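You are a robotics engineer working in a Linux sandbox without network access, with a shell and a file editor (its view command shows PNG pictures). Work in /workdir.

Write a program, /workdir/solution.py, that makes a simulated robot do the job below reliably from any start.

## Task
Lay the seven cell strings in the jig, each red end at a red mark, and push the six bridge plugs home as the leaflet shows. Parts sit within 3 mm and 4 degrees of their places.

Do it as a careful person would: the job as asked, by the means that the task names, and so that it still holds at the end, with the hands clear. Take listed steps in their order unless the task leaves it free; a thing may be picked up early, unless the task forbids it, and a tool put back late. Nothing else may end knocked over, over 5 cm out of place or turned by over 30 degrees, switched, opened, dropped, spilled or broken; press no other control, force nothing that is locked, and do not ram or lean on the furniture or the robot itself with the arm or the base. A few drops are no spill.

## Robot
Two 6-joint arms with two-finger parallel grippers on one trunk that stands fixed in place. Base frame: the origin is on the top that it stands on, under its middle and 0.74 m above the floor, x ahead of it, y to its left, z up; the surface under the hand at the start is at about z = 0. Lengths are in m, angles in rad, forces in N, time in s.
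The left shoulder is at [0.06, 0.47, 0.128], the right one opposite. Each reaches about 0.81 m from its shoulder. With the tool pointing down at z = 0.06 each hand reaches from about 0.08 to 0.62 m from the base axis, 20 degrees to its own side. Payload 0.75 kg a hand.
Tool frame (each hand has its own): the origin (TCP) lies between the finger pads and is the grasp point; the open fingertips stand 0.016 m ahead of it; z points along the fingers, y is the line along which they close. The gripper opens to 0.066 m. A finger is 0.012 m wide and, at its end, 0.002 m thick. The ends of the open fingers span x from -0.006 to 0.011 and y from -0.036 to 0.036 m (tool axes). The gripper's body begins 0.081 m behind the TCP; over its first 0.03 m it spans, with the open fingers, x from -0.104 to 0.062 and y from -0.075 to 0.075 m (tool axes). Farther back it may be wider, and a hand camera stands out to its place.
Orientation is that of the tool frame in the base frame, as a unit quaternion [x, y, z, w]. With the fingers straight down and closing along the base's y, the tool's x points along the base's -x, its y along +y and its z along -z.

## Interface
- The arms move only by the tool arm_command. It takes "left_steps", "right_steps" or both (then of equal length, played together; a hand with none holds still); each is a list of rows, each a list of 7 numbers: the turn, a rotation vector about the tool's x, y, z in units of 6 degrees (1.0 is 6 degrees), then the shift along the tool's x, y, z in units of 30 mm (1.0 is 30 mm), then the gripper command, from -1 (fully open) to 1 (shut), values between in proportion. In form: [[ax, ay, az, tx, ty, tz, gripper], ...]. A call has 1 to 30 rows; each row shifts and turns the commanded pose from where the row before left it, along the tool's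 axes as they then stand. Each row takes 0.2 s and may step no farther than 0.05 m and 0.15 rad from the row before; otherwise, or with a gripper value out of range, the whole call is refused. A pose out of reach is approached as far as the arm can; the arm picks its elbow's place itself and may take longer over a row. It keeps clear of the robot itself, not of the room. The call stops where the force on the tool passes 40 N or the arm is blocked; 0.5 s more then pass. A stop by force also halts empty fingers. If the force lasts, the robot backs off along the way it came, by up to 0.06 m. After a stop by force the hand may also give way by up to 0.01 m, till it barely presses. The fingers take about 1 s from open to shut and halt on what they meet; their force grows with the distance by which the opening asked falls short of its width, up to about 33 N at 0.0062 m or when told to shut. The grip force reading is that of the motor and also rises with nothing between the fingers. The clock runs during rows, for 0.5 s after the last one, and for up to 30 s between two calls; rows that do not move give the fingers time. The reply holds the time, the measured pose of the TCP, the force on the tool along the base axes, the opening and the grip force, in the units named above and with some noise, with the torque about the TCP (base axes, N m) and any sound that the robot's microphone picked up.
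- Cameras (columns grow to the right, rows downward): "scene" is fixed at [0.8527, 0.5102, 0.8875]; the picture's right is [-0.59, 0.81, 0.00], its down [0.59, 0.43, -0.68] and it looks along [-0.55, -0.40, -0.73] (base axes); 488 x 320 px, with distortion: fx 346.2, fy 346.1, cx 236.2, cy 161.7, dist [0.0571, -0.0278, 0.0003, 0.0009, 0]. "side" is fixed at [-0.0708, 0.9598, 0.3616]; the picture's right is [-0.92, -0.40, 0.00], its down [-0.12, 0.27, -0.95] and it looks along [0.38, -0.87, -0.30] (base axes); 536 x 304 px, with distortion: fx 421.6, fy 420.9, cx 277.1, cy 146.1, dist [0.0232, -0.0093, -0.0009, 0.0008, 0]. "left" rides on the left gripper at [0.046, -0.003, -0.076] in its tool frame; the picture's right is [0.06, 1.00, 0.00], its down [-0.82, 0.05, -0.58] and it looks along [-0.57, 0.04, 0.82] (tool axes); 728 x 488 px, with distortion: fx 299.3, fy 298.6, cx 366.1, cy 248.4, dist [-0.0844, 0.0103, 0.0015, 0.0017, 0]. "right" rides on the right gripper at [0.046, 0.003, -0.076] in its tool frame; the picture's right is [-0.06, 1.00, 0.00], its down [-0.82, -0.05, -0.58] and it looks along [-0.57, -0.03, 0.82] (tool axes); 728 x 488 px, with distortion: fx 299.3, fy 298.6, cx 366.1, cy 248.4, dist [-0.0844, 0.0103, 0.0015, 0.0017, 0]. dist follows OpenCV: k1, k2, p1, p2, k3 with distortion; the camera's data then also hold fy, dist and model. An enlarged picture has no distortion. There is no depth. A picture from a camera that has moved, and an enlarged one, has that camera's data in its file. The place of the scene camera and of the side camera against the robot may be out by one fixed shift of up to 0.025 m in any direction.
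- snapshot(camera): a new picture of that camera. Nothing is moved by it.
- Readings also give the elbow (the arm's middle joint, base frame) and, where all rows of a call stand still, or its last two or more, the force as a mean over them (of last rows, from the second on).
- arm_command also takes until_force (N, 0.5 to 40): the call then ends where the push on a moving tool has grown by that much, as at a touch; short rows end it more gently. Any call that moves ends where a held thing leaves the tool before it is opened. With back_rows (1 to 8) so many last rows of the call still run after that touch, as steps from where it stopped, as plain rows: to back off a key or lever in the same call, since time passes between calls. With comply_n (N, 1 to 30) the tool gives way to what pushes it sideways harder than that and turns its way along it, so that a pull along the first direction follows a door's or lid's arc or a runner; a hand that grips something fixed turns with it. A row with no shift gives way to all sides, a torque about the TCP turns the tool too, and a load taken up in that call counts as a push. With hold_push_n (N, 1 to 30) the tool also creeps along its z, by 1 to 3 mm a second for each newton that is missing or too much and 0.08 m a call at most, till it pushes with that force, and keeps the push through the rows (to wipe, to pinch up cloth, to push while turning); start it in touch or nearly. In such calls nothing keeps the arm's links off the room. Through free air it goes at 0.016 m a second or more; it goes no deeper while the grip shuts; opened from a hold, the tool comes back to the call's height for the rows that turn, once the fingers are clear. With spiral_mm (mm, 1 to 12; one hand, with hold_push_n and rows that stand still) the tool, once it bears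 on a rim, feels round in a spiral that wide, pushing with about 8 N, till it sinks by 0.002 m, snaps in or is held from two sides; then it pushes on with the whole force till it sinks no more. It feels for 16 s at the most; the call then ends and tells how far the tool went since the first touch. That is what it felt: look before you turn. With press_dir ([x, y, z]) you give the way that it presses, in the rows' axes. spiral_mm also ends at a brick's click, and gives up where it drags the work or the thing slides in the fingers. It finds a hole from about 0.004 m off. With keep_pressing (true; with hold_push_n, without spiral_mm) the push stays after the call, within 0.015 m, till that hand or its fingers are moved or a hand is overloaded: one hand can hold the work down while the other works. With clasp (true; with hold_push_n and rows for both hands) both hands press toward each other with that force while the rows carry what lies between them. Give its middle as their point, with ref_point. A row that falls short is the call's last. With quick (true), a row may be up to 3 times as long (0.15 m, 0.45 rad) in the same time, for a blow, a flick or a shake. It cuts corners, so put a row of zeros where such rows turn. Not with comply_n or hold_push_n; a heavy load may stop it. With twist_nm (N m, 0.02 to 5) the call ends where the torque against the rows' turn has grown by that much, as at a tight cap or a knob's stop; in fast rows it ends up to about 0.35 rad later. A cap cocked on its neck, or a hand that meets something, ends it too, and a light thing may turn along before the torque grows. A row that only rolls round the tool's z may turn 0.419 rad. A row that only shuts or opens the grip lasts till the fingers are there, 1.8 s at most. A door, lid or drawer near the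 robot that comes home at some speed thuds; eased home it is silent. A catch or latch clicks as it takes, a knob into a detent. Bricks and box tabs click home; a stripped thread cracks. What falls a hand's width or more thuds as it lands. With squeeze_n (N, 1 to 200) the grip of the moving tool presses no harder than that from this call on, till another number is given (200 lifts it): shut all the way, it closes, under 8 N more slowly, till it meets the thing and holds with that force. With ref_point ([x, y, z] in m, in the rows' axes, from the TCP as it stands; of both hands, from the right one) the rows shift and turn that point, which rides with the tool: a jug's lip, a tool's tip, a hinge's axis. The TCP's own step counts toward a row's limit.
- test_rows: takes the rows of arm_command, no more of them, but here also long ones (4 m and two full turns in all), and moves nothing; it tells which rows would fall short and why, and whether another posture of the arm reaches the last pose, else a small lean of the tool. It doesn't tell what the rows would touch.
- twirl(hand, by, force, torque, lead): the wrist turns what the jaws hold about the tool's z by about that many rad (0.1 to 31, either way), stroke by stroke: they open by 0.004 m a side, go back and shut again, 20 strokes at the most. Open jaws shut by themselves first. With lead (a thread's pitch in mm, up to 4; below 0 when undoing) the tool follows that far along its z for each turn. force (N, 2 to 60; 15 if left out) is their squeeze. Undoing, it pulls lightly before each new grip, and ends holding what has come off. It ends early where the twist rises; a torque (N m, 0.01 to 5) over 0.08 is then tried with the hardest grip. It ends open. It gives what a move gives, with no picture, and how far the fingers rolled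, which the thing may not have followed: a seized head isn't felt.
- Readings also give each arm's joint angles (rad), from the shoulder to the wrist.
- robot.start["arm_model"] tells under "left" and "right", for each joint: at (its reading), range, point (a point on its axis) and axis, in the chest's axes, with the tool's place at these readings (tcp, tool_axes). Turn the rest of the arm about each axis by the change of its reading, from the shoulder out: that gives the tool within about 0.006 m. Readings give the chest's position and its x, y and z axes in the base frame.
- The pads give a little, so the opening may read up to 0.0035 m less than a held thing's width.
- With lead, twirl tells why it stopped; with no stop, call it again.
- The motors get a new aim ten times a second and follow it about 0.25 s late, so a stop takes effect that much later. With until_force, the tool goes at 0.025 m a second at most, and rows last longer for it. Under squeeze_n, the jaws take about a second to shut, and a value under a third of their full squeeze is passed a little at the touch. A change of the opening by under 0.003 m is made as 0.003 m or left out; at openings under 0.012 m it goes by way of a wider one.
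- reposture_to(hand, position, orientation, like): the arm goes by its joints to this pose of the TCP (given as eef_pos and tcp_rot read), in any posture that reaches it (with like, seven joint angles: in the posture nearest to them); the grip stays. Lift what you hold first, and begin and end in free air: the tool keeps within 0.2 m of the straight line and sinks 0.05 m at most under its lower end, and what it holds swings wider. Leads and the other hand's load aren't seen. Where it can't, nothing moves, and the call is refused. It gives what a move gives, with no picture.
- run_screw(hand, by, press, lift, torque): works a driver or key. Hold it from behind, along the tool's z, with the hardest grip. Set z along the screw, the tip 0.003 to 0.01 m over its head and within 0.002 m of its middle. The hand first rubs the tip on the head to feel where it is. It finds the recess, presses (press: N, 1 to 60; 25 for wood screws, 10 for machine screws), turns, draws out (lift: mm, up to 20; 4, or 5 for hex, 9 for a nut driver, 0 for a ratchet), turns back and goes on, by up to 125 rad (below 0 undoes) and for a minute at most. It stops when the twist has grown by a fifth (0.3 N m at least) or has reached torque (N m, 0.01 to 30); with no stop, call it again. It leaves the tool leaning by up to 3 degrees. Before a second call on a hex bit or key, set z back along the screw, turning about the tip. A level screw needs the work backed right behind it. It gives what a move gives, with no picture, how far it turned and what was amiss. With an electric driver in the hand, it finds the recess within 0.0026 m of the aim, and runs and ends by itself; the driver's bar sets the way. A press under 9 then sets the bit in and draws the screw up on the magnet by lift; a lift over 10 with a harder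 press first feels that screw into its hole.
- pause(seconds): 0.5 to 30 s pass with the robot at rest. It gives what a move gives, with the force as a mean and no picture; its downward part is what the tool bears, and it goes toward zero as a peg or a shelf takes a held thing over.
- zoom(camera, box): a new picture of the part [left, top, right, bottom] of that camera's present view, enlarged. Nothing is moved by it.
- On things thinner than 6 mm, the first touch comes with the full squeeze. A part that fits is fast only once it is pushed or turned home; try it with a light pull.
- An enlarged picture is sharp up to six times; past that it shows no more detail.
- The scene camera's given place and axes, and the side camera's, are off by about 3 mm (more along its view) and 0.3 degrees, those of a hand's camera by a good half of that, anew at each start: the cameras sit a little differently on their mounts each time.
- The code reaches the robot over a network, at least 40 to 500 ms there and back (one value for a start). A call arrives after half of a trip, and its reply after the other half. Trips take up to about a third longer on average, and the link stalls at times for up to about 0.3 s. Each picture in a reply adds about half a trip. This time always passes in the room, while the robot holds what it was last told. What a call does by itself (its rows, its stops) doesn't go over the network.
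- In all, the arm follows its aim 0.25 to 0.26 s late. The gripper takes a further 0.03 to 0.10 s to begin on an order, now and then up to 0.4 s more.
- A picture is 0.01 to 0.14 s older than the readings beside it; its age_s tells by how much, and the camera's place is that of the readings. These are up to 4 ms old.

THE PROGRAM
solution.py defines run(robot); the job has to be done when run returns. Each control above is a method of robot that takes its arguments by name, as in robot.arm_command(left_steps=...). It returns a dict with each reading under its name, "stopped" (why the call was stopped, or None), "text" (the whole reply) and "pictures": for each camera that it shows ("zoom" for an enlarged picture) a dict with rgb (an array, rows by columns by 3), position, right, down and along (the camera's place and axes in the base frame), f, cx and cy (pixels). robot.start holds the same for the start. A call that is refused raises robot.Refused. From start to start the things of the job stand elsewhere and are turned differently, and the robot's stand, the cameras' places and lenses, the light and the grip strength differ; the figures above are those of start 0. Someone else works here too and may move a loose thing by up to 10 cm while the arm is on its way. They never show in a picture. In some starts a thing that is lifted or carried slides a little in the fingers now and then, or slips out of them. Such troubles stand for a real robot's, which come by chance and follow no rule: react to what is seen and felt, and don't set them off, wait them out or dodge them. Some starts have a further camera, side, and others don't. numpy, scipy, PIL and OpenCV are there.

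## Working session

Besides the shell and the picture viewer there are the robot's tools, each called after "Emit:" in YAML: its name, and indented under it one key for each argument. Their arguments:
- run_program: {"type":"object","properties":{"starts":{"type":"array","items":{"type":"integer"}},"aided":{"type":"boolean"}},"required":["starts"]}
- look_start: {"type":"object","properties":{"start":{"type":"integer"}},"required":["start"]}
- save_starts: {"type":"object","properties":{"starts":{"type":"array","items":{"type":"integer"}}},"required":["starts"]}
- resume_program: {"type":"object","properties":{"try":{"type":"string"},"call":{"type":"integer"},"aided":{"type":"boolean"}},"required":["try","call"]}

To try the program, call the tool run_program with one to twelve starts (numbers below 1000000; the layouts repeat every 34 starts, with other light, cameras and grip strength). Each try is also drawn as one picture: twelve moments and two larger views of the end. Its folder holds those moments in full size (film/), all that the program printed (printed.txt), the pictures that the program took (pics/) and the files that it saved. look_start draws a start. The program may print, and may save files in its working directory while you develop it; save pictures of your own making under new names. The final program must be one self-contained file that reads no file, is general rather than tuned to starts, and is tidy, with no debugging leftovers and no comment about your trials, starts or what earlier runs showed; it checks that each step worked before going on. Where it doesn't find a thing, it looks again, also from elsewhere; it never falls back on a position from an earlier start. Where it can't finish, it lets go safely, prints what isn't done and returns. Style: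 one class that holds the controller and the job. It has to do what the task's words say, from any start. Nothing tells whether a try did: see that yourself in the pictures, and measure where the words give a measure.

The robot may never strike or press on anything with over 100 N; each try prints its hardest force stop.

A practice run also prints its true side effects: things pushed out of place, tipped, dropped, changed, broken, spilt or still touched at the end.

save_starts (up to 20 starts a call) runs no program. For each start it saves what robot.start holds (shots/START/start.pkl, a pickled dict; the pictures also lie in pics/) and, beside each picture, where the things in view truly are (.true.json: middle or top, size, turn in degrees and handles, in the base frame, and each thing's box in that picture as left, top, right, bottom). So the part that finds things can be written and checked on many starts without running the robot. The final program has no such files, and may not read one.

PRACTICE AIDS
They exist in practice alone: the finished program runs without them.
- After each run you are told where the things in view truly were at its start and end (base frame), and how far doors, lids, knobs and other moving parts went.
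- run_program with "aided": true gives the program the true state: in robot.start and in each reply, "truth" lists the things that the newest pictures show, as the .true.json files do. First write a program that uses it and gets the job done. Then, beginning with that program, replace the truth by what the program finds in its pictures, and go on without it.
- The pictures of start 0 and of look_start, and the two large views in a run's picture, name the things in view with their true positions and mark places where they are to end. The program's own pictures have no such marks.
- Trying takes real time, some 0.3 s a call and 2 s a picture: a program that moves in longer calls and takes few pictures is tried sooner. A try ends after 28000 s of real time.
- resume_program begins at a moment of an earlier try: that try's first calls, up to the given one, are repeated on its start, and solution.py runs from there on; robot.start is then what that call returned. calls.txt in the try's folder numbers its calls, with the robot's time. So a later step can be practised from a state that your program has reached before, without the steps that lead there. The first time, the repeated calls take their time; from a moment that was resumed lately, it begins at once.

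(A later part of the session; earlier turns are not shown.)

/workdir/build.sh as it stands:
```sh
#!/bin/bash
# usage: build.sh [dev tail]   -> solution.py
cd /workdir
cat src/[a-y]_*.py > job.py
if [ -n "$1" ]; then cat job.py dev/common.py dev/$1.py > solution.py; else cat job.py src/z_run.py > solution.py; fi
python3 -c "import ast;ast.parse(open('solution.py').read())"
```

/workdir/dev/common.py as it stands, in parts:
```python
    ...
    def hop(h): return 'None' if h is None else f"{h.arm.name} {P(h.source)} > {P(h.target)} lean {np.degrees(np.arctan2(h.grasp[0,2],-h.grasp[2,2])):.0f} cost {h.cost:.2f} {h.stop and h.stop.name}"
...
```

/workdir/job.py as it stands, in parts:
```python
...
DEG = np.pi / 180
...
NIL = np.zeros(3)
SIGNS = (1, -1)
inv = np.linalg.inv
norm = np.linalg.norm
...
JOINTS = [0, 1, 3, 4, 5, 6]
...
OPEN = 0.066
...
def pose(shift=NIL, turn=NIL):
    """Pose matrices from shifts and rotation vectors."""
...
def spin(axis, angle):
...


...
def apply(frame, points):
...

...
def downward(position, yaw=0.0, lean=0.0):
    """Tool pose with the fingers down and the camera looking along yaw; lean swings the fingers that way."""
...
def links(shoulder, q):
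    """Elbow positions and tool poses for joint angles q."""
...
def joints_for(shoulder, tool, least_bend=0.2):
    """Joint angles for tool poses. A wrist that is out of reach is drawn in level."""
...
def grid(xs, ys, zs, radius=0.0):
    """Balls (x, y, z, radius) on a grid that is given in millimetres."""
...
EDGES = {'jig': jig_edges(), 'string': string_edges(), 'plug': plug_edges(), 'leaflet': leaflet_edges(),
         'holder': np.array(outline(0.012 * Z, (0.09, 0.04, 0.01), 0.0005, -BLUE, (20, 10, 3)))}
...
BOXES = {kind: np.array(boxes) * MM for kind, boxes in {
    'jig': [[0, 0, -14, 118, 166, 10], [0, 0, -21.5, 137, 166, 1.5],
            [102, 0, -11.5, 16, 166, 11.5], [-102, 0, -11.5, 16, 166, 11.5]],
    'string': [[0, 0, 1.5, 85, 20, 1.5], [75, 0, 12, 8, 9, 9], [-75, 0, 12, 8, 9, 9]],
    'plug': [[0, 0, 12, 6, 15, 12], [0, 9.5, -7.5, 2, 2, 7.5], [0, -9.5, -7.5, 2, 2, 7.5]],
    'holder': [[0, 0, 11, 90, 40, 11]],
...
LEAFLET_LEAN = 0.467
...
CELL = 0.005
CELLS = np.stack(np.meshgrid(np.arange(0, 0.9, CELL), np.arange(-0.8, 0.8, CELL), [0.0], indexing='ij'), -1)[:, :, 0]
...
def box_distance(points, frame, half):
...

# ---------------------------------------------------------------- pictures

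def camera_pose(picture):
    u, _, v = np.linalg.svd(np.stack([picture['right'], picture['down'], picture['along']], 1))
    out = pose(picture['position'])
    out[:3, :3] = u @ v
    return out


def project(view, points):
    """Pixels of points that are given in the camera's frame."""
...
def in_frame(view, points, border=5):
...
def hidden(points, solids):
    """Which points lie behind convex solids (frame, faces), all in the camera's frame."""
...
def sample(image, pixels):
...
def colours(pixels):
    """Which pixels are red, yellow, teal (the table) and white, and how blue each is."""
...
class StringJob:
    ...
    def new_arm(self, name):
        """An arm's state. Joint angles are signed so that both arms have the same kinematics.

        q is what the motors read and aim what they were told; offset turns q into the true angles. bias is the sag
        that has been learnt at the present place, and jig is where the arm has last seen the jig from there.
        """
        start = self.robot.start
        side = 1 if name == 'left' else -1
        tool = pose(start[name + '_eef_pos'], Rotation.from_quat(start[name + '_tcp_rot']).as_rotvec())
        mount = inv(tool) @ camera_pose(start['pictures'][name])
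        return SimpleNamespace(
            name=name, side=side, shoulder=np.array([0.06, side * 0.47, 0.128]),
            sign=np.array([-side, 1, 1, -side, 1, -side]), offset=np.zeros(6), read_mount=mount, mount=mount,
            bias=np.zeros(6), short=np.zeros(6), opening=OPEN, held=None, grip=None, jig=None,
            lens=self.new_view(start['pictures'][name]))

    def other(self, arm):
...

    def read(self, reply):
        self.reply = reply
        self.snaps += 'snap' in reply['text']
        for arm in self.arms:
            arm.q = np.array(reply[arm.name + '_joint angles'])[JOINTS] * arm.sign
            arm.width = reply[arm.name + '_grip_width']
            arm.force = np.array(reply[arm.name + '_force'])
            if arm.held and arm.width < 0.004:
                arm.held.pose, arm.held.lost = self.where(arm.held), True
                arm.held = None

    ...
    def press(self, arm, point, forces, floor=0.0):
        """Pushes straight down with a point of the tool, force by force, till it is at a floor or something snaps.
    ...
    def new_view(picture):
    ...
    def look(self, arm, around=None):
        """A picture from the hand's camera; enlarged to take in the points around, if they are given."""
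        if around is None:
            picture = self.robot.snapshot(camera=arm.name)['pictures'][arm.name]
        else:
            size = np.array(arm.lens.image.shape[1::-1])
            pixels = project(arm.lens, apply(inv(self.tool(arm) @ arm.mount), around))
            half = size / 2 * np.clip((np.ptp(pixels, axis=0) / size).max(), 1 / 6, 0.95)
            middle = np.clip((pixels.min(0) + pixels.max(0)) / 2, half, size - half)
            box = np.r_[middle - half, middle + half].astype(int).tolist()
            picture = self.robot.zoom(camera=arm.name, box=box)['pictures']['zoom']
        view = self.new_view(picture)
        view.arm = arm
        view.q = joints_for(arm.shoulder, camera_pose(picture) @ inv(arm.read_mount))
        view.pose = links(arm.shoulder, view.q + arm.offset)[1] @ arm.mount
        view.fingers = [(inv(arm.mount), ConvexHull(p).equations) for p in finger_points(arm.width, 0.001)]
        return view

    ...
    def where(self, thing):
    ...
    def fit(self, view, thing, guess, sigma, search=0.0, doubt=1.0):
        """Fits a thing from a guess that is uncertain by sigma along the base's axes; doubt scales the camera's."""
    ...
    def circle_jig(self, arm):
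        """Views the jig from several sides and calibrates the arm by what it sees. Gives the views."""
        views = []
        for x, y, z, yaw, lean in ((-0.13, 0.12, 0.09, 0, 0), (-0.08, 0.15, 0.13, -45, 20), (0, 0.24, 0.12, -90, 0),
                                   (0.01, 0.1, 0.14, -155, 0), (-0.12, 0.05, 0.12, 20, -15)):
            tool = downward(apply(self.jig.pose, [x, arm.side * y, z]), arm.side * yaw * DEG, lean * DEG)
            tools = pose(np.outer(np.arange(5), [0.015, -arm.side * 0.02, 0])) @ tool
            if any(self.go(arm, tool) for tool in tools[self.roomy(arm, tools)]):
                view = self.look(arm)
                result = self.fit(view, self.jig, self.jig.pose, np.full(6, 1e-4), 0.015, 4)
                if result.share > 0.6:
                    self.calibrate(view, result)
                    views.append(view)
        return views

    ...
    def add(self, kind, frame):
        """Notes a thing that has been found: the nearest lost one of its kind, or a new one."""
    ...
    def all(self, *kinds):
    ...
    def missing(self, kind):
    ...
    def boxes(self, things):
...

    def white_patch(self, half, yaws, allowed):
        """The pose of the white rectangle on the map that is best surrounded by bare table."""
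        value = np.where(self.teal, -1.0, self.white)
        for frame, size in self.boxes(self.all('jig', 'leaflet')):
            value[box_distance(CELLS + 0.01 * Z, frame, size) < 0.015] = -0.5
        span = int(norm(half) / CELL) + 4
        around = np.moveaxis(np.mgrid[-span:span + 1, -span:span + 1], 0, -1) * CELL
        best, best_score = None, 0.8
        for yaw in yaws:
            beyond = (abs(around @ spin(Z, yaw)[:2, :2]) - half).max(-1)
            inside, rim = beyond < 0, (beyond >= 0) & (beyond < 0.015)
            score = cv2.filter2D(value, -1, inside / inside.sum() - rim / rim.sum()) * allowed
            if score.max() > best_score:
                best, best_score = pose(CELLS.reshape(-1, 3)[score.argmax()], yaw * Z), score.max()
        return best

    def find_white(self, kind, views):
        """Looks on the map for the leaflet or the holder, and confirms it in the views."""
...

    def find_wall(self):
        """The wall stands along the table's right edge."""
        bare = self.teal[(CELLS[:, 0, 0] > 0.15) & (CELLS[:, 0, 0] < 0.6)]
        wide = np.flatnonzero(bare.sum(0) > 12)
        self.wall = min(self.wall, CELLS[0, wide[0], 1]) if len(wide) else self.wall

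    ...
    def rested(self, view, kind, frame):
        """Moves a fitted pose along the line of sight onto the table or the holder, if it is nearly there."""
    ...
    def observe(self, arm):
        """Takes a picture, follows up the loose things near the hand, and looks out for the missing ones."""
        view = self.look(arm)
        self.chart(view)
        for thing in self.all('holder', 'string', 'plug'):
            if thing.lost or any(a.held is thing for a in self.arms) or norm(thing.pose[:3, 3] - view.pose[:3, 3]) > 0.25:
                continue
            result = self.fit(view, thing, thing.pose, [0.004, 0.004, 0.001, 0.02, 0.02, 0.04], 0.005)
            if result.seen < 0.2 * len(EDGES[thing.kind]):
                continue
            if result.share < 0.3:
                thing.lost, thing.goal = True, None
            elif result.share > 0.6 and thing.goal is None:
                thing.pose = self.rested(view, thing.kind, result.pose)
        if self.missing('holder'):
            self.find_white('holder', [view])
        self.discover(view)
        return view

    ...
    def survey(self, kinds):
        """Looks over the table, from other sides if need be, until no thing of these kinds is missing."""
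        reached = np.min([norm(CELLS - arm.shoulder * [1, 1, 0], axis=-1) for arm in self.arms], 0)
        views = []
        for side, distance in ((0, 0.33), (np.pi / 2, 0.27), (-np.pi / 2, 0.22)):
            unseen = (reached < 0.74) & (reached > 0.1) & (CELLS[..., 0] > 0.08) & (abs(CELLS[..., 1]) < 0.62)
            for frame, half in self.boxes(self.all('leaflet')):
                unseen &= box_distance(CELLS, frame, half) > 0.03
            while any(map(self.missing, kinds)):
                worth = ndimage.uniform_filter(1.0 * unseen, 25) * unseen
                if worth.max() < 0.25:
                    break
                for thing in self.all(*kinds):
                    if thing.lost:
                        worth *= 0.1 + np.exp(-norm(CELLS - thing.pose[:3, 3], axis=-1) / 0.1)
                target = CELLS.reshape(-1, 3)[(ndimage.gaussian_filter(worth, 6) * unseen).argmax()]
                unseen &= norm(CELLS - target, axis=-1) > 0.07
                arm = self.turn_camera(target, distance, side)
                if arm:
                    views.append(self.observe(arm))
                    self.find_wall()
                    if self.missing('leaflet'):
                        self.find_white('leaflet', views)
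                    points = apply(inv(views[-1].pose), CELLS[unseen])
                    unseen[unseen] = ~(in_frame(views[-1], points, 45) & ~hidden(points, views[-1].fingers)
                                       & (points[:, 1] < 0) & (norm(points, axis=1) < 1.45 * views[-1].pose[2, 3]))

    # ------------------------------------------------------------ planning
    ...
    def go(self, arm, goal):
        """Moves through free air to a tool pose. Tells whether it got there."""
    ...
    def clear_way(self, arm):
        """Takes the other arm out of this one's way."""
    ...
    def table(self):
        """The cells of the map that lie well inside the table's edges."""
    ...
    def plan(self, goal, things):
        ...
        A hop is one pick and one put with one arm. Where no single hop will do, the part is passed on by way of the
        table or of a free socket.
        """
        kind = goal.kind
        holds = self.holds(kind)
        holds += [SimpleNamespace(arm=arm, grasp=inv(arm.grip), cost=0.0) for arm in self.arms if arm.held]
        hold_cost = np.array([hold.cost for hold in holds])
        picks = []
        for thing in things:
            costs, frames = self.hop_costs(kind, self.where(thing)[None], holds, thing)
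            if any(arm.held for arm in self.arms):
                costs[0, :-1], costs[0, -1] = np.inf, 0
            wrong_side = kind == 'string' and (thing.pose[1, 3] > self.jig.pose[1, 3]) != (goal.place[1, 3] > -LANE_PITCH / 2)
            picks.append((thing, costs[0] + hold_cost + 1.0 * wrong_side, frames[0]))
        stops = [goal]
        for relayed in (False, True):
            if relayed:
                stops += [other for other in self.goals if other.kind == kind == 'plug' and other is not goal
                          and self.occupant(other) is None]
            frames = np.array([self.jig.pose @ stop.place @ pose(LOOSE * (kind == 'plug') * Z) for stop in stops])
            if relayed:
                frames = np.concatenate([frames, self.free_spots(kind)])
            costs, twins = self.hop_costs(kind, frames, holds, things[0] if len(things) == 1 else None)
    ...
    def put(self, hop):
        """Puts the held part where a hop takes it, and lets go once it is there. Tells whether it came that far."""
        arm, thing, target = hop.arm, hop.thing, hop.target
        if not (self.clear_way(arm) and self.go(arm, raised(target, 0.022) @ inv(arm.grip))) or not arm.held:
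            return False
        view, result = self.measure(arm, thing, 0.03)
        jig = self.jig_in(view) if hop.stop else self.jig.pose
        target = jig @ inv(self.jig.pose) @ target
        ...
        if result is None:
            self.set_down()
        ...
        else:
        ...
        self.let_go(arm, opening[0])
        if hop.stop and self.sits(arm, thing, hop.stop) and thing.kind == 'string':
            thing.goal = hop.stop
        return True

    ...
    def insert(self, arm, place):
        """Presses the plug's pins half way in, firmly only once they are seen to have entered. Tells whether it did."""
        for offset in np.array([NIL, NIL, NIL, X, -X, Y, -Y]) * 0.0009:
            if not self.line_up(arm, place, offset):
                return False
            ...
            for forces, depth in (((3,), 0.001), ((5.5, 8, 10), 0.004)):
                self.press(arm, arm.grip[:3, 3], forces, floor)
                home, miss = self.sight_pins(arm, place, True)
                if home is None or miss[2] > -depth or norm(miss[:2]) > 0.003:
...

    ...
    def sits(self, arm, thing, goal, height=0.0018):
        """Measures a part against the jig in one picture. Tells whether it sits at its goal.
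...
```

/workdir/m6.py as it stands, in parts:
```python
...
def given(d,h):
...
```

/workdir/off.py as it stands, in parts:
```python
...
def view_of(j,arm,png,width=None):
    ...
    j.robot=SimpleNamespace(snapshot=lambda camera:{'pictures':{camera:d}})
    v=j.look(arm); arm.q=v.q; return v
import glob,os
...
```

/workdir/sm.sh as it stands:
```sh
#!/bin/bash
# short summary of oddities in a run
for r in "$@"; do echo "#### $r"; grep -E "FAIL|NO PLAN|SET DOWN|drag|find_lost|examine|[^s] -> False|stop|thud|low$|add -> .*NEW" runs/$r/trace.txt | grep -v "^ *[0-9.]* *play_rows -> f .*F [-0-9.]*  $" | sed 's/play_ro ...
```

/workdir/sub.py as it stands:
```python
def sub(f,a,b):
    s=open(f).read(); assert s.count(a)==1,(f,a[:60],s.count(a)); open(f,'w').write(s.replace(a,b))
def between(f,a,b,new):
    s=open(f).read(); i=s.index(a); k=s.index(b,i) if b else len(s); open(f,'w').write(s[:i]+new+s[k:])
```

```bash
cd /workdir && cp -r src src_036 && python3 - <<'E'
from sub import *
f='src/a_geom.py'
sub(f,'''def camera_pose(picture):''','''def tool_pose(reply, name):
    return pose(reply[name + '_eef_pos'], Rotation.from_quat(reply[name + '_tcp_rot']).as_rotvec())


def camera_pose(picture):''')
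sub(f,'# ---------------------------------------------------------------- pictures','# ---------------------------------------------------------------- readings and pictures')
f='src/b_ctrl.py'
sub(f,'''        start = self.robot.start
        side = 1 if name == 'left' else -1
        tool = pose(start[name + '_eef_pos'], Rotation.from_quat(start[name + '_tcp_rot']).as_rotvec())
        mount = inv(tool) @ camera_pose(start['pictures'][name])
        return SimpleNamespace(
            name=name, side=side, shoulder=np.array([0.06, side * 0.47, 0.128]),
            sign=np.array([-side, 1, 1, -side, 1, -side]), offset=np.zeros(6), read_mount=mount, mount=mount,
            bias=np.zeros(6), short=np.zeros(6), opening=OPEN, held=None, grip=None, jig=None,
            lens=self.new_view(start['pictures'][name]))
''','''        picture, side = self.robot.start['pictures'][name], 1 if name == 'left' else -1
        return SimpleNamespace(
            name=name, side=side, shoulder=np.array([0.06, side * 0.47, 0.128]),
            sign=np.array([-side, 1, 1, -side, 1, -side]), offset=np.zeros(6), bias=np.zeros(6), short=np.zeros(6),
            mount=inv(tool_pose(self.robot.start, name)) @ camera_pose(picture), lens=self.new_view(picture),
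            opening=OPEN, held=None, grip=None, jig=None)
''')
sub(f,'''    def read(self, reply):
        self.reply = reply
''','''    def read(self, reply):
        """Takes in a reply. The tool's pose is read more finely than the joints, so it refines them."""
        self.reply = reply
''')
sub(f,'''            arm.q = np.array(reply[arm.name + '_joint angles'])[JOINTS] * arm.sign
''','''            coarse = np.array(reply[arm.name + '_joint angles'])[JOINTS] * arm.sign
            fine = joints_for(arm.shoulder, tool_pose(reply, arm.name))
            arm.q, arm.read_mount = fine if abs(fine - coarse).max() < 0.03 else coarse, None
''')
sub(f,'''        """A picture from the hand's camera; enlarged to take in the points around, if they are given."""
''','''        """A picture from the hand's camera; enlarged to take in the points around, if they are given.

        The camera's given place has an error of its own, so it only tells how the arm has crept since it stopped.
        """
''')
sub(f,'''        view = self.new_view(picture)
        view.arm = arm
        view.q = joints_for(arm.shoulder, camera_pose(picture) @ inv(arm.read_mount))
        view.pose = links(arm.shoulder, view.q + arm.offset)[1] @ arm.mount
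''','''        if arm.read_mount is None:
            arm.read_mount = inv(links(arm.shoulder, arm.q)[1]) @ camera_pose(picture)
        else:
            arm.q = joints_for(arm.shoulder, camera_pose(picture) @ inv(arm.read_mount))
        view = self.new_view(picture)
        view.arm, view.q, view.pose = arm, arm.q, self.tool(arm) @ arm.mount
''')
f='src/c_find.py'
between(f,'    def white_patch(','    def find_wall(','''    def refined(self, kind, frame, views):
        """The pose of the leaflet or the holder by the view that fits a guess best, and how many samples match."""
        thing, count = SimpleNamespace(kind=kind), 0
        for view in views:
            result = self.fit(view, thing, frame, [0.02, 0.02, 0.001, 0.005, 0.005, 0.08], 0.03)
            if result.share > 0.55 and result.count > max(count, 25):
                frame, count = self.rested(view, kind, result.pose), result.count
        return frame, count

    def find_leaflet(self, views):
        """Tries the leaflet at places beyond the jig, for the one where its border parts white from the table."""
        places = grid(range(130, 360, 10), range(-300, 401, 15), (0,))[:, None, :3] + self.jig.pose[0, 3] * X
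        frames = (pose(places, np.outer(np.arange(-15, 16, 3) * DEG, Z)) @ spin(Y, LEAFLET_LEAN)).reshape(-1, 4, 4)
        border, score = EDGES['leaflet'][::2], np.zeros(len(frames))
        for view in views:
            points = [apply(inv(view.pose) @ frames, border[:, :3] - side * 0.008 * border[:, 6:9]) for side in SIGNS]
            inner, outer = (colours(sample(view.image, project(view, each))) for each in points)
            score += (in_frame(view, points[0]) * (1.0 * (inner.white & outer.teal) - inner.teal)).sum(1)
        if score.max() > 40:
            self.add('leaflet', self.refined('leaflet', frames[score.argmax()], views)[0])

    def find_holder(self, view):
        """Looks on the map for the white rectangle that is best surrounded by bare table, and confirms it in a view."""
        value = np.where(self.teal, -1.0, self.white)
        for frame, half in self.boxes(self.all('jig', 'leaflet')):
            value[box_distance(CELLS + 0.01 * Z, frame, half) < 0.015] = -0.5
        around, found = np.moveaxis(np.mgrid[-23:24, -23:24], 0, -1) * CELL, []
        for yaw in np.arange(0, 180, 4) * DEG:
            beyond = (abs(around @ spin(Z, yaw)[:2, :2]) - BOXES['holder'][0, 3:5]).max(-1)
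            inside, rim = beyond < 0, (beyond >= 0) & (beyond < 0.015)
            score = cv2.filter2D(value, -1, inside / inside.sum() - rim / rim.sum()) * (CELLS[..., 1] > self.wall)
            found.append((score.max(), pose(CELLS.reshape(-1, 3)[score.argmax()], yaw * Z)))
        score, guess = max(found, key=lambda option: option[0])
        frame, count = self.refined('holder', guess, [view]) if score > 0.8 else (None, 0)
        if count > 35:
            self.add('holder', frame)

''')
sub(f,"self.find_white('holder', [view])","self.find_holder(view)")
sub(f,'''        views = []
        for side, distance in ((0, 0.33)''','''        for side, distance in ((0, 0.33)''')
sub(f,'''                    views.append(self.observe(arm))
                    self.find_wall()
                    if self.missing('leaflet'):
                        self.find_white('leaflet', views)
                    points = apply(inv(views[-1].pose), CELLS[unseen])
                    unseen[unseen] = ~(in_frame(views[-1], points, 45) & ~hidden(points, views[-1].fingers)
                                       & (points[:, 1] < 0) & (norm(points, axis=1) < 1.45 * views[-1].pose[2, 3]))
''','''                    view = self.observe(arm)
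                    self.find_wall()
                    points = apply(inv(view.pose), CELLS[unseen])
                    unseen[unseen] = ~(in_frame(view, points, 45) & ~hidden(points, view.fingers)
                                       & (points[:, 1] < 0) & (norm(points, axis=1) < 1.45 * view.pose[2, 3]))
''')
f='src/f_job.py'
sub(f,'''        self.find_white('leaflet', views)
        self.survey(('leaflet', 'holder', 'string', 'plug'))
''','''        self.find_leaflet(views)
        for arm, yaw in product(self.arms[::-1], (0, 35 * DEG)):
            tool = downward(apply(self.jig.pose, [-0.06, arm.side * 0.1, 0.2]), -arm.side * yaw, 30 * DEG)
            if self.missing('leaflet') and self.clear_way(arm) and self.go(arm, tool):
                views.append(self.look(arm))
                self.find_leaflet(views)
        self.survey(('holder', 'string', 'plug'))
''')
f='src/e_work.py'
sub(f,'''        if hop.stop and self.sits(arm, thing, hop.stop) and thing.kind == 'string':
''','''        if hop.stop and self.sits(arm, thing, hop.stop) and (thing.kind == 'string' or thing.snapped):
''')
sub(f,'''        for offset in np.array([NIL, NIL, NIL, X, -X, Y, -Y]) * 0.0009:
''','''        plug = arm.held
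        for offset in np.array([NIL, NIL, NIL, X, -X, Y, -Y]) * 0.0009:
''')
sub(f,'''                self.press(arm, arm.grip[:3, 3], forces, floor)
''','''                plug.snapped = self.press(arm, arm.grip[:3, 3], forces, floor)
                if plug.snapped:
                    return True
''')
sub(f,'''            if arm:
                break
        else:
            return
''','''            if arm:
                break
        else:
            for thing in things:
                thing.lost = True
            return
''')
E
sed -i 's/^    v=j.look(arm); arm.q=v.q; return v/    arm.read_mount=getattr(arm,"m0",None) if getattr(arm,"m0",None) is not None else arm.mount\n    v=j.look(arm); return v/' off.py
./build.sh trace; grep -n "def drag" -A8 src/e_work.py | head -12; grep -n "find_white\|white_patch" job.py
```

```text
225:    def drag(self, things):
226-        """Slides a part that can't be taken where it is, with the shut fingertips on top of it."""
227-        def top(part):
228-            box = corners(part.kind, part.pose)[8:16] if part.kind == 'string' else corners(part.kind, part.pose)[:8]
229-            return np.r_[box.mean(0)[:2], box[:, 2].max()]
230-
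231-        for thing, way in self.drags(things)[:25]:
232-            arm, tool, contact = self.touches(thing, top(thing), np.arange(0, 360, 30) * DEG, way)
233-            if arm:
```

```bash
cd /workdir && python3 - <<'E'
from sub import *
sub('src/e_work.py','''                plug.snapped = self.press(arm, arm.grip[:3, 3], forces, floor)
                if plug.snapped:
                    return True
''','''                if self.press(arm, arm.grip[:3, 3], forces, floor):
                    plug.presses, plug.snapped = 1, True
                    return True
''')
E
./build.sh trace; W=120 ./sm.sh 036_start2[0125689] 036_start3? | cut -c1-120
```

```text
#### 036_start2[0125689]
runs/036_start20/trace.txt: 215.0 F [2.3 2. 0.9] stopped in row 8 (right hand): the held thing left the tool; the comman
runs/036_start20/trace.txt: 215.8 pick -> False w 0.0
runs/036_start20/trace.txt: 215.8 find_lost string[ 253.7 -353.8 35.5]
runs/036_start20/trace.txt: 634.4 pick -> False w 0.0458
runs/036_start20/trace.txt: 805.9 insert -> False
runs/036_start20/trace.txt: 949.1 insert -> False
runs/036_start20/trace.txt:1055.6 pick -> False w 0.0458
runs/036_start22/trace.txt: 620.2 measure -> FAIL bad1
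runs/036_start22/trace.txt: 632.4 measure -> FAIL bad2
runs/036_start22/trace.txt: 632.4 find_lost plug[407. 21.9 34.6]
runs/036_start22/trace.txt: 907.6 pick -> False w 0.0461
runs/036_start22/trace.txt:1136.2 plan -> NO PLAN
runs/036_start22/trace.txt:1136.2 drag [ 407.8 -200.7 6.5]
runs/036_start25/trace.txt: 856.7 settle -> False off [-0.1 2.9 5.4]
runs/036_start25/trace.txt: 856.7 insert -> False
runs/036_start25/trace.txt:1079.9 insert -> False
runs/036_start25/trace.txt:1587.7 plan -> NO PLAN
runs/036_start25/trace.txt:1587.7 drag [ 556.5 -421.9 5.7]
runs/036_start25/trace.txt:1748.7 examine bridge plug 3
runs/036_start26/trace.txt:1012.2 plan -> NO PLAN
runs/036_start26/trace.txt:1012.2 drag [ 503. -218.9 5.8]
runs/036_start26/trace.txt:1030.5 pick -> False w 0.0458
runs/036_start29/trace.txt: 478.4 go -> FAILED left [335.7 33.7 206.9] [339.1 31.4 209. ]
#### 036_start3?
runs/036_start30/trace.txt: 743.3 settle -> False off [-1.9 3.8 -4.3]
runs/036_start31/trace.txt: 303.0 pick -> False w 0.0341
runs/036_start31/trace.txt: 303.0 find_lost string[ 303.7 -431.6 0. ]
runs/036_start31/trace.txt: 325.3 F [-3. -0.6 -0.4] stopped in row 8 (right hand): the held thing left the tool; the com
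runs/036_start31/trace.txt: 326.2 pick -> False w 0.0
runs/036_start31/trace.txt: 326.2 find_lost string[ 325.4 -350.4 37.2]
runs/036_start33/trace.txt: 400.5 F [-0.3 1.8 0.3] stopped in row 7 (left hand): the held thing left the tool; the comma
runs/036_start33/trace.txt: 401.5 pick -> False w 0.0
runs/036_start33/trace.txt: 401.5 find_lost string[304.4 276.7 35.2]
runs/036_start33/trace.txt:1052.6 plan -> NO PLAN
runs/036_start33/trace.txt:1052.6 drag [ 605.8 -252.9 6. ] [ 656.8 -429.1 6.3]
runs/036_start33/trace.txt:1180.2 plan -> NO PLAN
runs/036_start33/trace.txt:1180.2 drag [ 605.8 -252.9 6. ]
```

Emit:
run_program:
  starts: [23,25,20,27,1,8,17,14]

```text
start 23: the program ran to its end; ended at 1844 s after 972 calls; force stops 0; side effects: none; picture: runs/039_start23/film.png
truly, at the start (base frame, m): short cell string middle [0.308, 0.428, 0.011], turned -130.0 degrees; short cell string middle [0.272, 0.323, 0.011], turned -90.0 degrees; short cell string middle [0.283, 0.256, 0.011], turned 90.0 degrees; short cell string middle [0.223, 0.194, 0.011], turned -89.0 degrees; short cell string middle [0.235, -0.271, 0.011], turned -90.0 degrees; short cell string middle [0.343, -0.34, 0.011], turned -89.0 degrees; short cell string middle [0.342, -0.475, 0.011], turned 170.0 degrees; bridge plug middle [0.427, -0.28, 0.006], turned 7.0 degrees; bridge plug middle [0.6, -0.228, 0.006], turned 74.0 degrees; bridge plug middle [0.431, -0.393, 0.006], turned -43.0 degrees; bridge plug middle [0.593, -0.3, 0.006], turned -9.0 degrees; bridge plug middle [0.407, -0.466, 0.006], turned 70.0 degrees; bridge plug middle [0.522, -0.425, 0.027], turned -90.0 degrees; bridge plug holder middle [0.5, -0.363, 0.011], turned -90.0 degrees; leaflet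 middle [0.61, 0.101, 0.133], turned -87.0 degrees
truly, at the end (base frame, m): short cell string middle [0.359, 0.041, 0.029], turned -90.0 degrees; short cell string middle [0.36, -0.004, 0.029], turned 90.0 degrees; short cell string middle [0.36, 0.086, 0.029], turned 90.0 degrees; short cell string middle [0.359, -0.047, 0.029], turned -90.0 degrees; short cell string middle [0.36, -0.093, 0.029], turned 90.0 degrees; short cell string middle [0.36, -0.183, 0.029], turned 90.0 degrees; short cell string middle [0.36, -0.138, 0.029], turned -90.0 degrees; bridge plug middle [0.256, -0.071, 0.028], turned -90.0 degrees; bridge plug middle [0.256, 0.02, 0.028], turned -90.0 degrees; bridge plug middle [0.464, -0.026, 0.028], turned 90.0 degrees; bridge plug middle [0.464, 0.065, 0.028], turned 90.0 degrees; bridge plug middle [0.256, -0.161, 0.028], turned 90.0 degrees; bridge plug middle [0.464, -0.116, 0.028], turned -90.0 degrees; bridge plug holder middle [0.499, -0.363, 0.011], turned -90.0 degrees; leaflet middle [0.61, 0.101, 0.133], turned -87.0 degrees
All strings are laid and all plugs are home.
{'survey': 2, 'fill': 13, 'pick': 19, 'put': 23, 'find_lost': 1, 'inspect': 2, 'insert': 7, 'push_home': 6, 'examine': 1} 272 pics

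start 25: the program ran to its end; ended at 4436 s after 1928 calls; force stops 0; side effects: none; picture: runs/039_start25/film.png
truly, at the start (base frame, m): short cell string middle [0.374, 0.464, 0.011], turned -28.0 degrees; short cell string middle [0.369, 0.326, 0.011], turned 82.0 degrees; short cell string middle [0.269, 0.245, 0.011], turned 83.0 degrees; short cell string middle [0.336, 0.172, 0.011], turned -87.0 degrees; short cell string middle [0.263, -0.261, 0.011], turned 97.0 degrees; short cell string middle [0.343, -0.34, 0.011], turned -89.0 degrees; short cell string middle [0.352, -0.495, 0.011], turned -167.0 degrees; bridge plug middle [0.464, -0.321, 0.027], turned -85.0 degrees; bridge plug middle [0.605, -0.11, 0.006], turned -84.0 degrees; bridge plug middle [0.47, -0.383, 0.027], turned -85.0 degrees; bridge plug middle [0.629, -0.287, 0.006], turned -23.0 degrees; bridge plug middle [0.476, -0.444, 0.027], turned -85.0 degrees; bridge plug middle [0.557, -0.428, 0.006], turned 2.0 degrees; bridge plug holder middle [0.492, -0.381, 0.011], turned -85.0 degrees; leaflet middle [0.623, 0.177, 0.133], turned -93.0 degrees
truly, at the end (base frame, m): short cell string middle [0.359, 0.042, 0.029], turned -90.0 degrees; short cell string middle [0.36, -0.004, 0.029], turned 90.0 degrees; short cell string middle [0.359, 0.087, 0.029], turned 90.0 degrees; short cell string middle [0.36, -0.048, 0.029], turned -90.0 degrees; short cell string middle [0.36, -0.183, 0.029], turned 90.0 degrees; short cell string middle [0.363, -0.137, 0.029], turned -91.0 degrees; short cell string middle [0.36, -0.093, 0.029], turned 90.0 degrees; bridge plug middle [0.256, -0.161, 0.028], turned -90.0 degrees; bridge plug middle [0.256, -0.071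, 0.028], turned 90.0 degrees; bridge plug middle [0.464, -0.026, 0.028], turned -90.0 degrees; bridge plug middle [0.464, 0.064, 0.028], turned 90.0 degrees; bridge plug middle [0.464, -0.116, 0.028], turned -90.0 degrees; bridge plug middle [0.256, 0.019, 0.028], turned 90.0 degrees; bridge plug holder middle [0.491, -0.381, 0.011], turned -85.0 degrees; leaflet middle [0.623, 0.177, 0.133], turned -93.0 degrees
Not done: the string of lane 2
{'survey': 11, 'fill': 21, 'pick': 23, 'put': 29, 'find_lost': 5, 'set_down': 1, 'inspect': 6, 'examine': 2, 'insert': 6, 'push_home': 25, 'drag': 1} 687 pics

start 20: the program ran to its end; ended at 1033 s after 717 calls; force stops 0; side effects: none; picture: runs/039_start20/film.png
truly, at the start (base frame, m): short cell string middle [0.326, 0.429, 0.011], turned 62.0 degrees; short cell string middle [0.403, 0.306, 0.011], turned 90.0 degrees; short cell string middle [0.343, 0.244, 0.011], turned 91.0 degrees; short cell string middle [0.399, 0.17, 0.011], turned -101.0 degrees; short cell string middle [0.291, -0.265, 0.011], turned -94.0 degrees; short cell string middle [0.25, -0.355, 0.011], turned -87.0 degrees; short cell string middle [0.265, -0.543, 0.011], turned -72.0 degrees; bridge plug middle [0.478, -0.301, 0.027], turned -90.0 degrees; bridge plug middle [0.537, -0.187, 0.006], turned -173.0 degrees; bridge plug middle [0.478, -0.363, 0.027], turned -90.0 degrees; bridge plug middle [0.591, -0.35, 0.006], turned -115.0 degrees; bridge plug middle [0.39, -0.442, 0.006], turned -51.0 degrees; bridge plug middle [0.482, -0.548, 0.006], turned -84.0 degrees; bridge plug holder middle [0.5, -0.363, 0.011], turned -90.0 degrees; leaflet middle [0.616, 0.075, 0.133], turned -89.0 degrees
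truly, at the end (base frame, m): short cell string middle [0.36, 0.042, 0.029], turned -90.0 degrees; short cell string middle [0.36, -0.003, 0.029], turned 90.0 degrees; short cell string middle [0.36, 0.086, 0.029], turned 90.0 degrees; short cell string middle [0.361, -0.049, 0.029], turned -90.0 degrees; short cell string middle [0.36, -0.183, 0.029], turned 90.0 degrees; short cell string middle [0.36, -0.094, 0.029], turned 90.0 degrees; short cell string middle [0.361, -0.138, 0.029], turned -90.0 degrees; bridge plug middle [0.464, -0.026, 0.028], turned -90.0 degrees; bridge plug middle [0.256, 0.02, 0.028], turned -90.0 degrees; bridge plug middle [0.464, -0.116, 0.028], turned -90.0 degrees; bridge plug middle [0.256, -0.161, 0.028], turned 90.0 degrees; bridge plug middle [0.464, 0.064, 0.028], turned 90.0 degrees; bridge plug middle [0.256, -0.071, 0.028], turned -90.0 degrees; bridge plug holder middle [0.5, -0.363, 0.011], turned -90.0 degrees
All strings are laid and all plugs are home.
{'survey': 1, 'fill': 13, 'pick': 15, 'put': 14, 'inspect': 2, 'insert': 6, 'push_home': 6} 235 pics

start 27: the program ran to its end; ended at 1332 s after 819 calls; force stops 0; side effects: none; picture: runs/039_start27/film.png
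truly, at the start (base frame, m): short cell string middle [0.259, 0.428, 0.011], turned 86.0 degrees; short cell string middle [0.26, 0.34, 0.011], turned -91.0 degrees; short cell string middle [0.278, 0.239, 0.011], turned 94.0 degrees; short cell string middle [0.285, 0.154, 0.011], turned -91.0 degrees; short cell string middle [0.262, -0.262, 0.011], turned 86.0 degrees; short cell string middle [0.259, -0.333, 0.011], turned -95.0 degrees; short cell string middle [0.206, -0.488, 0.011], turned -2.0 degrees; bridge plug middle [0.4, -0.3, 0.027], turned -59.0 degrees; bridge plug middle [0.438, -0.277, 0.027], turned -59.0 degrees; bridge plug middle [0.433, -0.353, 0.027], turned -59.0 degrees; bridge plug middle [0.47, -0.33, 0.027], turned -59.0 degrees; bridge plug middle [0.347, -0.501, 0.006], turned -175.0 degrees; bridge plug middle [0.48, -0.527, 0.006], turned 76.0 degrees; bridge plug holder middle [0.451, -0.341, 0.011], turned -59.0 degrees; leaflet middle [0.52, 0.041, 0.133], turned -85.0 degrees
truly, at the end (base frame, m): short cell string middle [0.259, -0.049, 0.029], turned -90.0 degrees; short cell string middle [0.26, -0.003, 0.029], turned 90.0 degrees; short cell string middle [0.26, -0.138, 0.029], turned -90.0 degrees; short cell string middle [0.259, 0.086, 0.029], turned 90.0 degrees; short cell string middle [0.259, -0.093, 0.029], turned 89.0 degrees; short cell string middle [0.259, -0.182, 0.029], turned 90.0 degrees; short cell string middle [0.259, 0.042, 0.029], turned -90.0 degrees; bridge plug middle [0.364, 0.065, 0.028], turned -90.0 degrees; bridge plug middle [0.156, -0.161, 0.028], turned -90.0 degrees; bridge plug middle [0.364, -0.116, 0.028], turned -90.0 degrees; bridge plug middle [0.364, -0.026, 0.028], turned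 -90.0 degrees; bridge plug middle [0.156, -0.071, 0.028], turned -90.0 degrees; bridge plug middle [0.156, 0.02, 0.028], turned -90.0 degrees; bridge plug holder middle [0.449, -0.341, 0.011], turned -59.0 degrees; leaflet middle [0.52, 0.041, 0.133], turned -85.0 degrees
All strings are laid and all plugs are home.
{'survey': 2, 'fill': 13, 'pick': 21, 'put': 31, 'drag': 1, 'inspect': 2, 'insert': 7, 'push_home': 6, 'find_lost': 1} 243 pics

start 1: the program ran to its end; ended at 1351 s after 708 calls; force stops 0; side effects: none; picture: runs/039_start1/film.png
truly, at the start (base frame, m): short cell string middle [0.323, 0.459, 0.011], turned 88.0 degrees; short cell string middle [0.314, 0.376, 0.011], turned 96.0 degrees; short cell string middle [0.235, 0.296, 0.011], turned 88.0 degrees; short cell string middle [0.194, 0.222, 0.011], turned -87.0 degrees; short cell string middle [0.279, -0.216, 0.011], turned 96.0 degrees; short cell string middle [0.262, -0.32, 0.011], turned -96.0 degrees; short cell string middle [0.262, -0.488, 0.011], turned -141.0 degrees; bridge plug middle [0.422, -0.277, 0.027], turned -89.0 degrees; bridge plug middle [0.566, -0.222, 0.006], turned -86.0 degrees; bridge plug middle [0.423, -0.339, 0.027], turned -89.0 degrees; bridge plug middle [0.494, -0.189, 0.006], turned -131.0 degrees; bridge plug middle [0.425, -0.401, 0.027], turned -89.0 degrees; bridge plug middle [0.606, -0.293, 0.006], turned 167.0 degrees; leaflet middle [0.57, 0.183, 0.133], turned -89.0 degrees; bridge plug holder middle [0.445, -0.339, 0.011], turned -89.0 degrees
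truly, at the end (base frame, m): short cell string middle [0.31, 0.091, 0.029], turned -90.0 degrees; short cell string middle [0.31, 0.137, 0.029], turned 90.0 degrees; short cell string middle [0.309, 0.002, 0.029], turned -90.0 degrees; short cell string middle [0.31, 0.047, 0.029], turned 90.0 degrees; short cell string middle [0.31, -0.043, 0.029], turned 90.0 degrees; short cell string middle [0.31, -0.132, 0.029], turned 90.0 degrees; short cell string middle [0.31, -0.088, 0.029], turned -90.0 degrees; bridge plug middle [0.206, -0.111, 0.028], turned -90.0 degrees; bridge plug middle [0.414, 0.115, 0.028], turned 90.0 degrees; bridge plug middle [0.414, 0.024, 0.028], turned -90.0 degrees; bridge plug middle [0.206, -0.021, 0.028], turned -90.0 degrees; bridge plug middle [0.414, -0.065, 0.028], turned -90.0 degrees; bridge plug middle [0.206, 0.07, 0.028], turned -90.0 degrees; bridge plug holder middle [0.445, -0.339, 0.011], turned -89.0 degrees; leaflet middle [0.57, 0.183, 0.133], turned -89.0 degrees
All strings are laid and all plugs are home.
{'survey': 1, 'fill': 13, 'pick': 17, 'put': 17, 'inspect': 2, 'insert': 6, 'push_home': 6} 214 pics

start 8: the program ran to its end; ended at 1279 s after 749 calls; force stops 0; side effects: none; picture: runs/039_start8/film.png
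truly, at the start (base frame, m): short cell string middle [0.269, 0.443, 0.011], turned -120.0 degrees; short cell string middle [0.347, 0.333, 0.011], turned 87.0 degrees; short cell string middle [0.357, 0.242, 0.011], turned -84.0 degrees; short cell string middle [0.364, 0.17, 0.011], turned -93.0 degrees; short cell string middle [0.347, -0.271, 0.011], turned 88.0 degrees; short cell string middle [0.322, -0.353, 0.011], turned -85.0 degrees; short cell string middle [0.318, -0.526, 0.011], turned 169.0 degrees; bridge plug middle [0.512, -0.229, 0.006], turned -74.0 degrees; bridge plug middle [0.681, -0.257, 0.006], turned 164.0 degrees; bridge plug middle [0.478, -0.363, 0.027], turned -90.0 degrees; bridge plug middle [0.696, -0.344, 0.006], turned 94.0 degrees; bridge plug middle [0.421, -0.419, 0.006], turned 157.0 degrees; bridge plug middle [0.689, -0.44, 0.006], turned -26.0 degrees; bridge plug holder middle [0.5, -0.363, 0.011], turned -90.0 degrees; leaflet middle [0.62, 0.024, 0.133], turned -87.0 degrees
truly, at the end (base frame, m): short cell string middle [0.361, 0.042, 0.029], turned -90.0 degrees; short cell string middle [0.36, -0.048, 0.029], turned -90.0 degrees; short cell string middle [0.359, -0.004, 0.029], turned 90.0 degrees; short cell string middle [0.36, 0.087, 0.029], turned 90.0 degrees; short cell string middle [0.36, -0.092, 0.029], turned 90.0 degrees; short cell string middle [0.36, -0.183, 0.029], turned 90.0 degrees; short cell string middle [0.359, -0.138, 0.029], turned -90.0 degrees; bridge plug middle [0.256, 0.02, 0.028], turned 90.0 degrees; bridge plug middle [0.256, -0.071, 0.028], turned -90.0 degrees; bridge plug middle [0.464, -0.116, 0.028], turned -90.0 degrees; bridge plug middle [0.256, -0.16, 0.028], turned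 -90.0 degrees; bridge plug middle [0.464, 0.065, 0.028], turned 90.0 degrees; bridge plug middle [0.464, -0.026, 0.028], turned 90.0 degrees; bridge plug holder middle [0.5, -0.363, 0.011], turned -90.0 degrees
All strings are laid and all plugs are home.
{'survey': 1, 'fill': 13, 'pick': 18, 'put': 19, 'inspect': 2, 'insert': 7, 'push_home': 6, 'drag': 1} 222 pics

start 17: the program ran to its end; ended at 1009 s after 707 calls; force stops 0; side effects: none; picture: runs/039_start17/film.png
truly, at the start (base frame, m): short cell string middle [0.253, 0.411, 0.011], turned -152.0 degrees; short cell string middle [0.443, 0.358, 0.011], turned 99.0 degrees; short cell string middle [0.263, 0.253, 0.011], turned 93.0 degrees; short cell string middle [0.298, 0.187, 0.011], turned -93.0 degrees; short cell string middle [0.333, -0.265, 0.011], turned 93.0 degrees; short cell string middle [0.315, -0.328, 0.011], turned -92.0 degrees; short cell string middle [0.325, -0.464, 0.011], turned -96.0 degrees; bridge plug middle [0.466, -0.321, 0.027], turned -89.0 degrees; bridge plug middle [0.501, -0.233, 0.006], turned 68.0 degrees; bridge plug middle [0.468, -0.383, 0.027], turned -89.0 degrees; bridge plug middle [0.614, -0.312, 0.006], turned -143.0 degrees; bridge plug middle [0.47, -0.445, 0.027], turned -89.0 degrees; bridge plug middle [0.684, -0.31, 0.006], turned -20.0 degrees; bridge plug holder middle [0.49, -0.382, 0.011], turned -89.0 degrees; leaflet middle [0.634, 0.08, 0.133], turned -90.0 degrees
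truly, at the end (base frame, m): short cell string middle [0.36, 0.042, 0.029], turned -90.0 degrees; short cell string middle [0.359, -0.003, 0.029], turned 90.0 degrees; short cell string middle [0.36, -0.049, 0.029], turned -90.0 degrees; short cell string middle [0.359, 0.086, 0.029], turned 90.0 degrees; short cell string middle [0.36, -0.093, 0.029], turned 90.0 degrees; short cell string middle [0.359, -0.182, 0.029], turned 90.0 degrees; short cell string middle [0.36, -0.138, 0.029], turned -90.0 degrees; bridge plug middle [0.464, 0.065, 0.028], turned -90.0 degrees; bridge plug middle [0.256, -0.071, 0.028], turned 90.0 degrees; bridge plug middle [0.464, -0.025, 0.028], turned -90.0 degrees; bridge plug middle [0.256, 0.02, 0.028], turned -90.0 degrees; bridge plug middle [0.464, -0.116, 0.028], turned -90.0 degrees; bridge plug middle [0.256, -0.161, 0.028], turned 90.0 degrees; bridge plug holder middle [0.49, -0.382, 0.011], turned -89.0 degrees
All strings are laid and all plugs are home.
{'survey': 2, 'fill': 13, 'pick': 15, 'put': 15, 'inspect': 2, 'insert': 6, 'push_home': 6, 'find_lost': 1} 218 pics

start 14: the program ran to its end; ended at 1030 s after 683 calls; force stops 0; side effects: none; picture: runs/039_start14/film.png
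truly, at the start (base frame, m): short cell string middle [0.442, 0.441, 0.011], turned -118.0 degrees; short cell string middle [0.457, 0.339, 0.011], turned 93.0 degrees; short cell string middle [0.327, 0.268, 0.011], turned 86.0 degrees; short cell string middle [0.388, 0.176, 0.011], turned -90.0 degrees; short cell string middle [0.302, -0.255, 0.011], turned 90.0 degrees; short cell string middle [0.328, -0.332, 0.011], turned -90.0 degrees; short cell string middle [0.237, -0.476, 0.011], turned -46.0 degrees; bridge plug middle [0.511, -0.24, 0.006], turned 33.0 degrees; bridge plug middle [0.589, -0.252, 0.006], turned 66.0 degrees; bridge plug middle [0.467, -0.386, 0.027], turned -93.0 degrees; bridge plug middle [0.683, -0.264, 0.006], turned 112.0 degrees; bridge plug middle [0.467, -0.496, 0.006], turned 55.0 degrees; bridge plug middle [0.669, -0.368, 0.006], turned -42.0 degrees; leaflet middle [0.617, 0.069, 0.133], turned -86.0 degrees; bridge plug holder middle [0.489, -0.387, 0.011], turned -93.0 degrees
truly, at the end (base frame, m): short cell string middle [0.36, -0.049, 0.029], turned -90.0 degrees; short cell string middle [0.36, -0.003, 0.029], turned 90.0 degrees; short cell string middle [0.359, 0.086, 0.029], turned 90.0 degrees; short cell string middle [0.36, 0.042, 0.029], turned -90.0 degrees; short cell string middle [0.359, -0.093, 0.029], turned 90.0 degrees; short cell string middle [0.36, -0.182, 0.029], turned 90.0 degrees; short cell string middle [0.36, -0.138, 0.029], turned -90.0 degrees; bridge plug middle [0.256, -0.161, 0.028], turned 90.0 degrees; bridge plug middle [0.256, -0.07, 0.028], turned -90.0 degrees; bridge plug middle [0.464, -0.115, 0.028], turned -90.0 degrees; bridge plug middle [0.256, 0.019, 0.028],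 turned -90.0 degrees; bridge plug middle [0.464, 0.064, 0.028], turned 90.0 degrees; bridge plug middle [0.464, -0.025, 0.028], turned 90.0 degrees; bridge plug holder middle [0.488, -0.387, 0.011], turned -93.0 degrees
All strings are laid and all plugs are home.
{'survey': 1, 'fill': 13, 'pick': 15, 'put': 15, 'inspect': 2, 'insert': 6, 'push_home': 6} 207 pics
```

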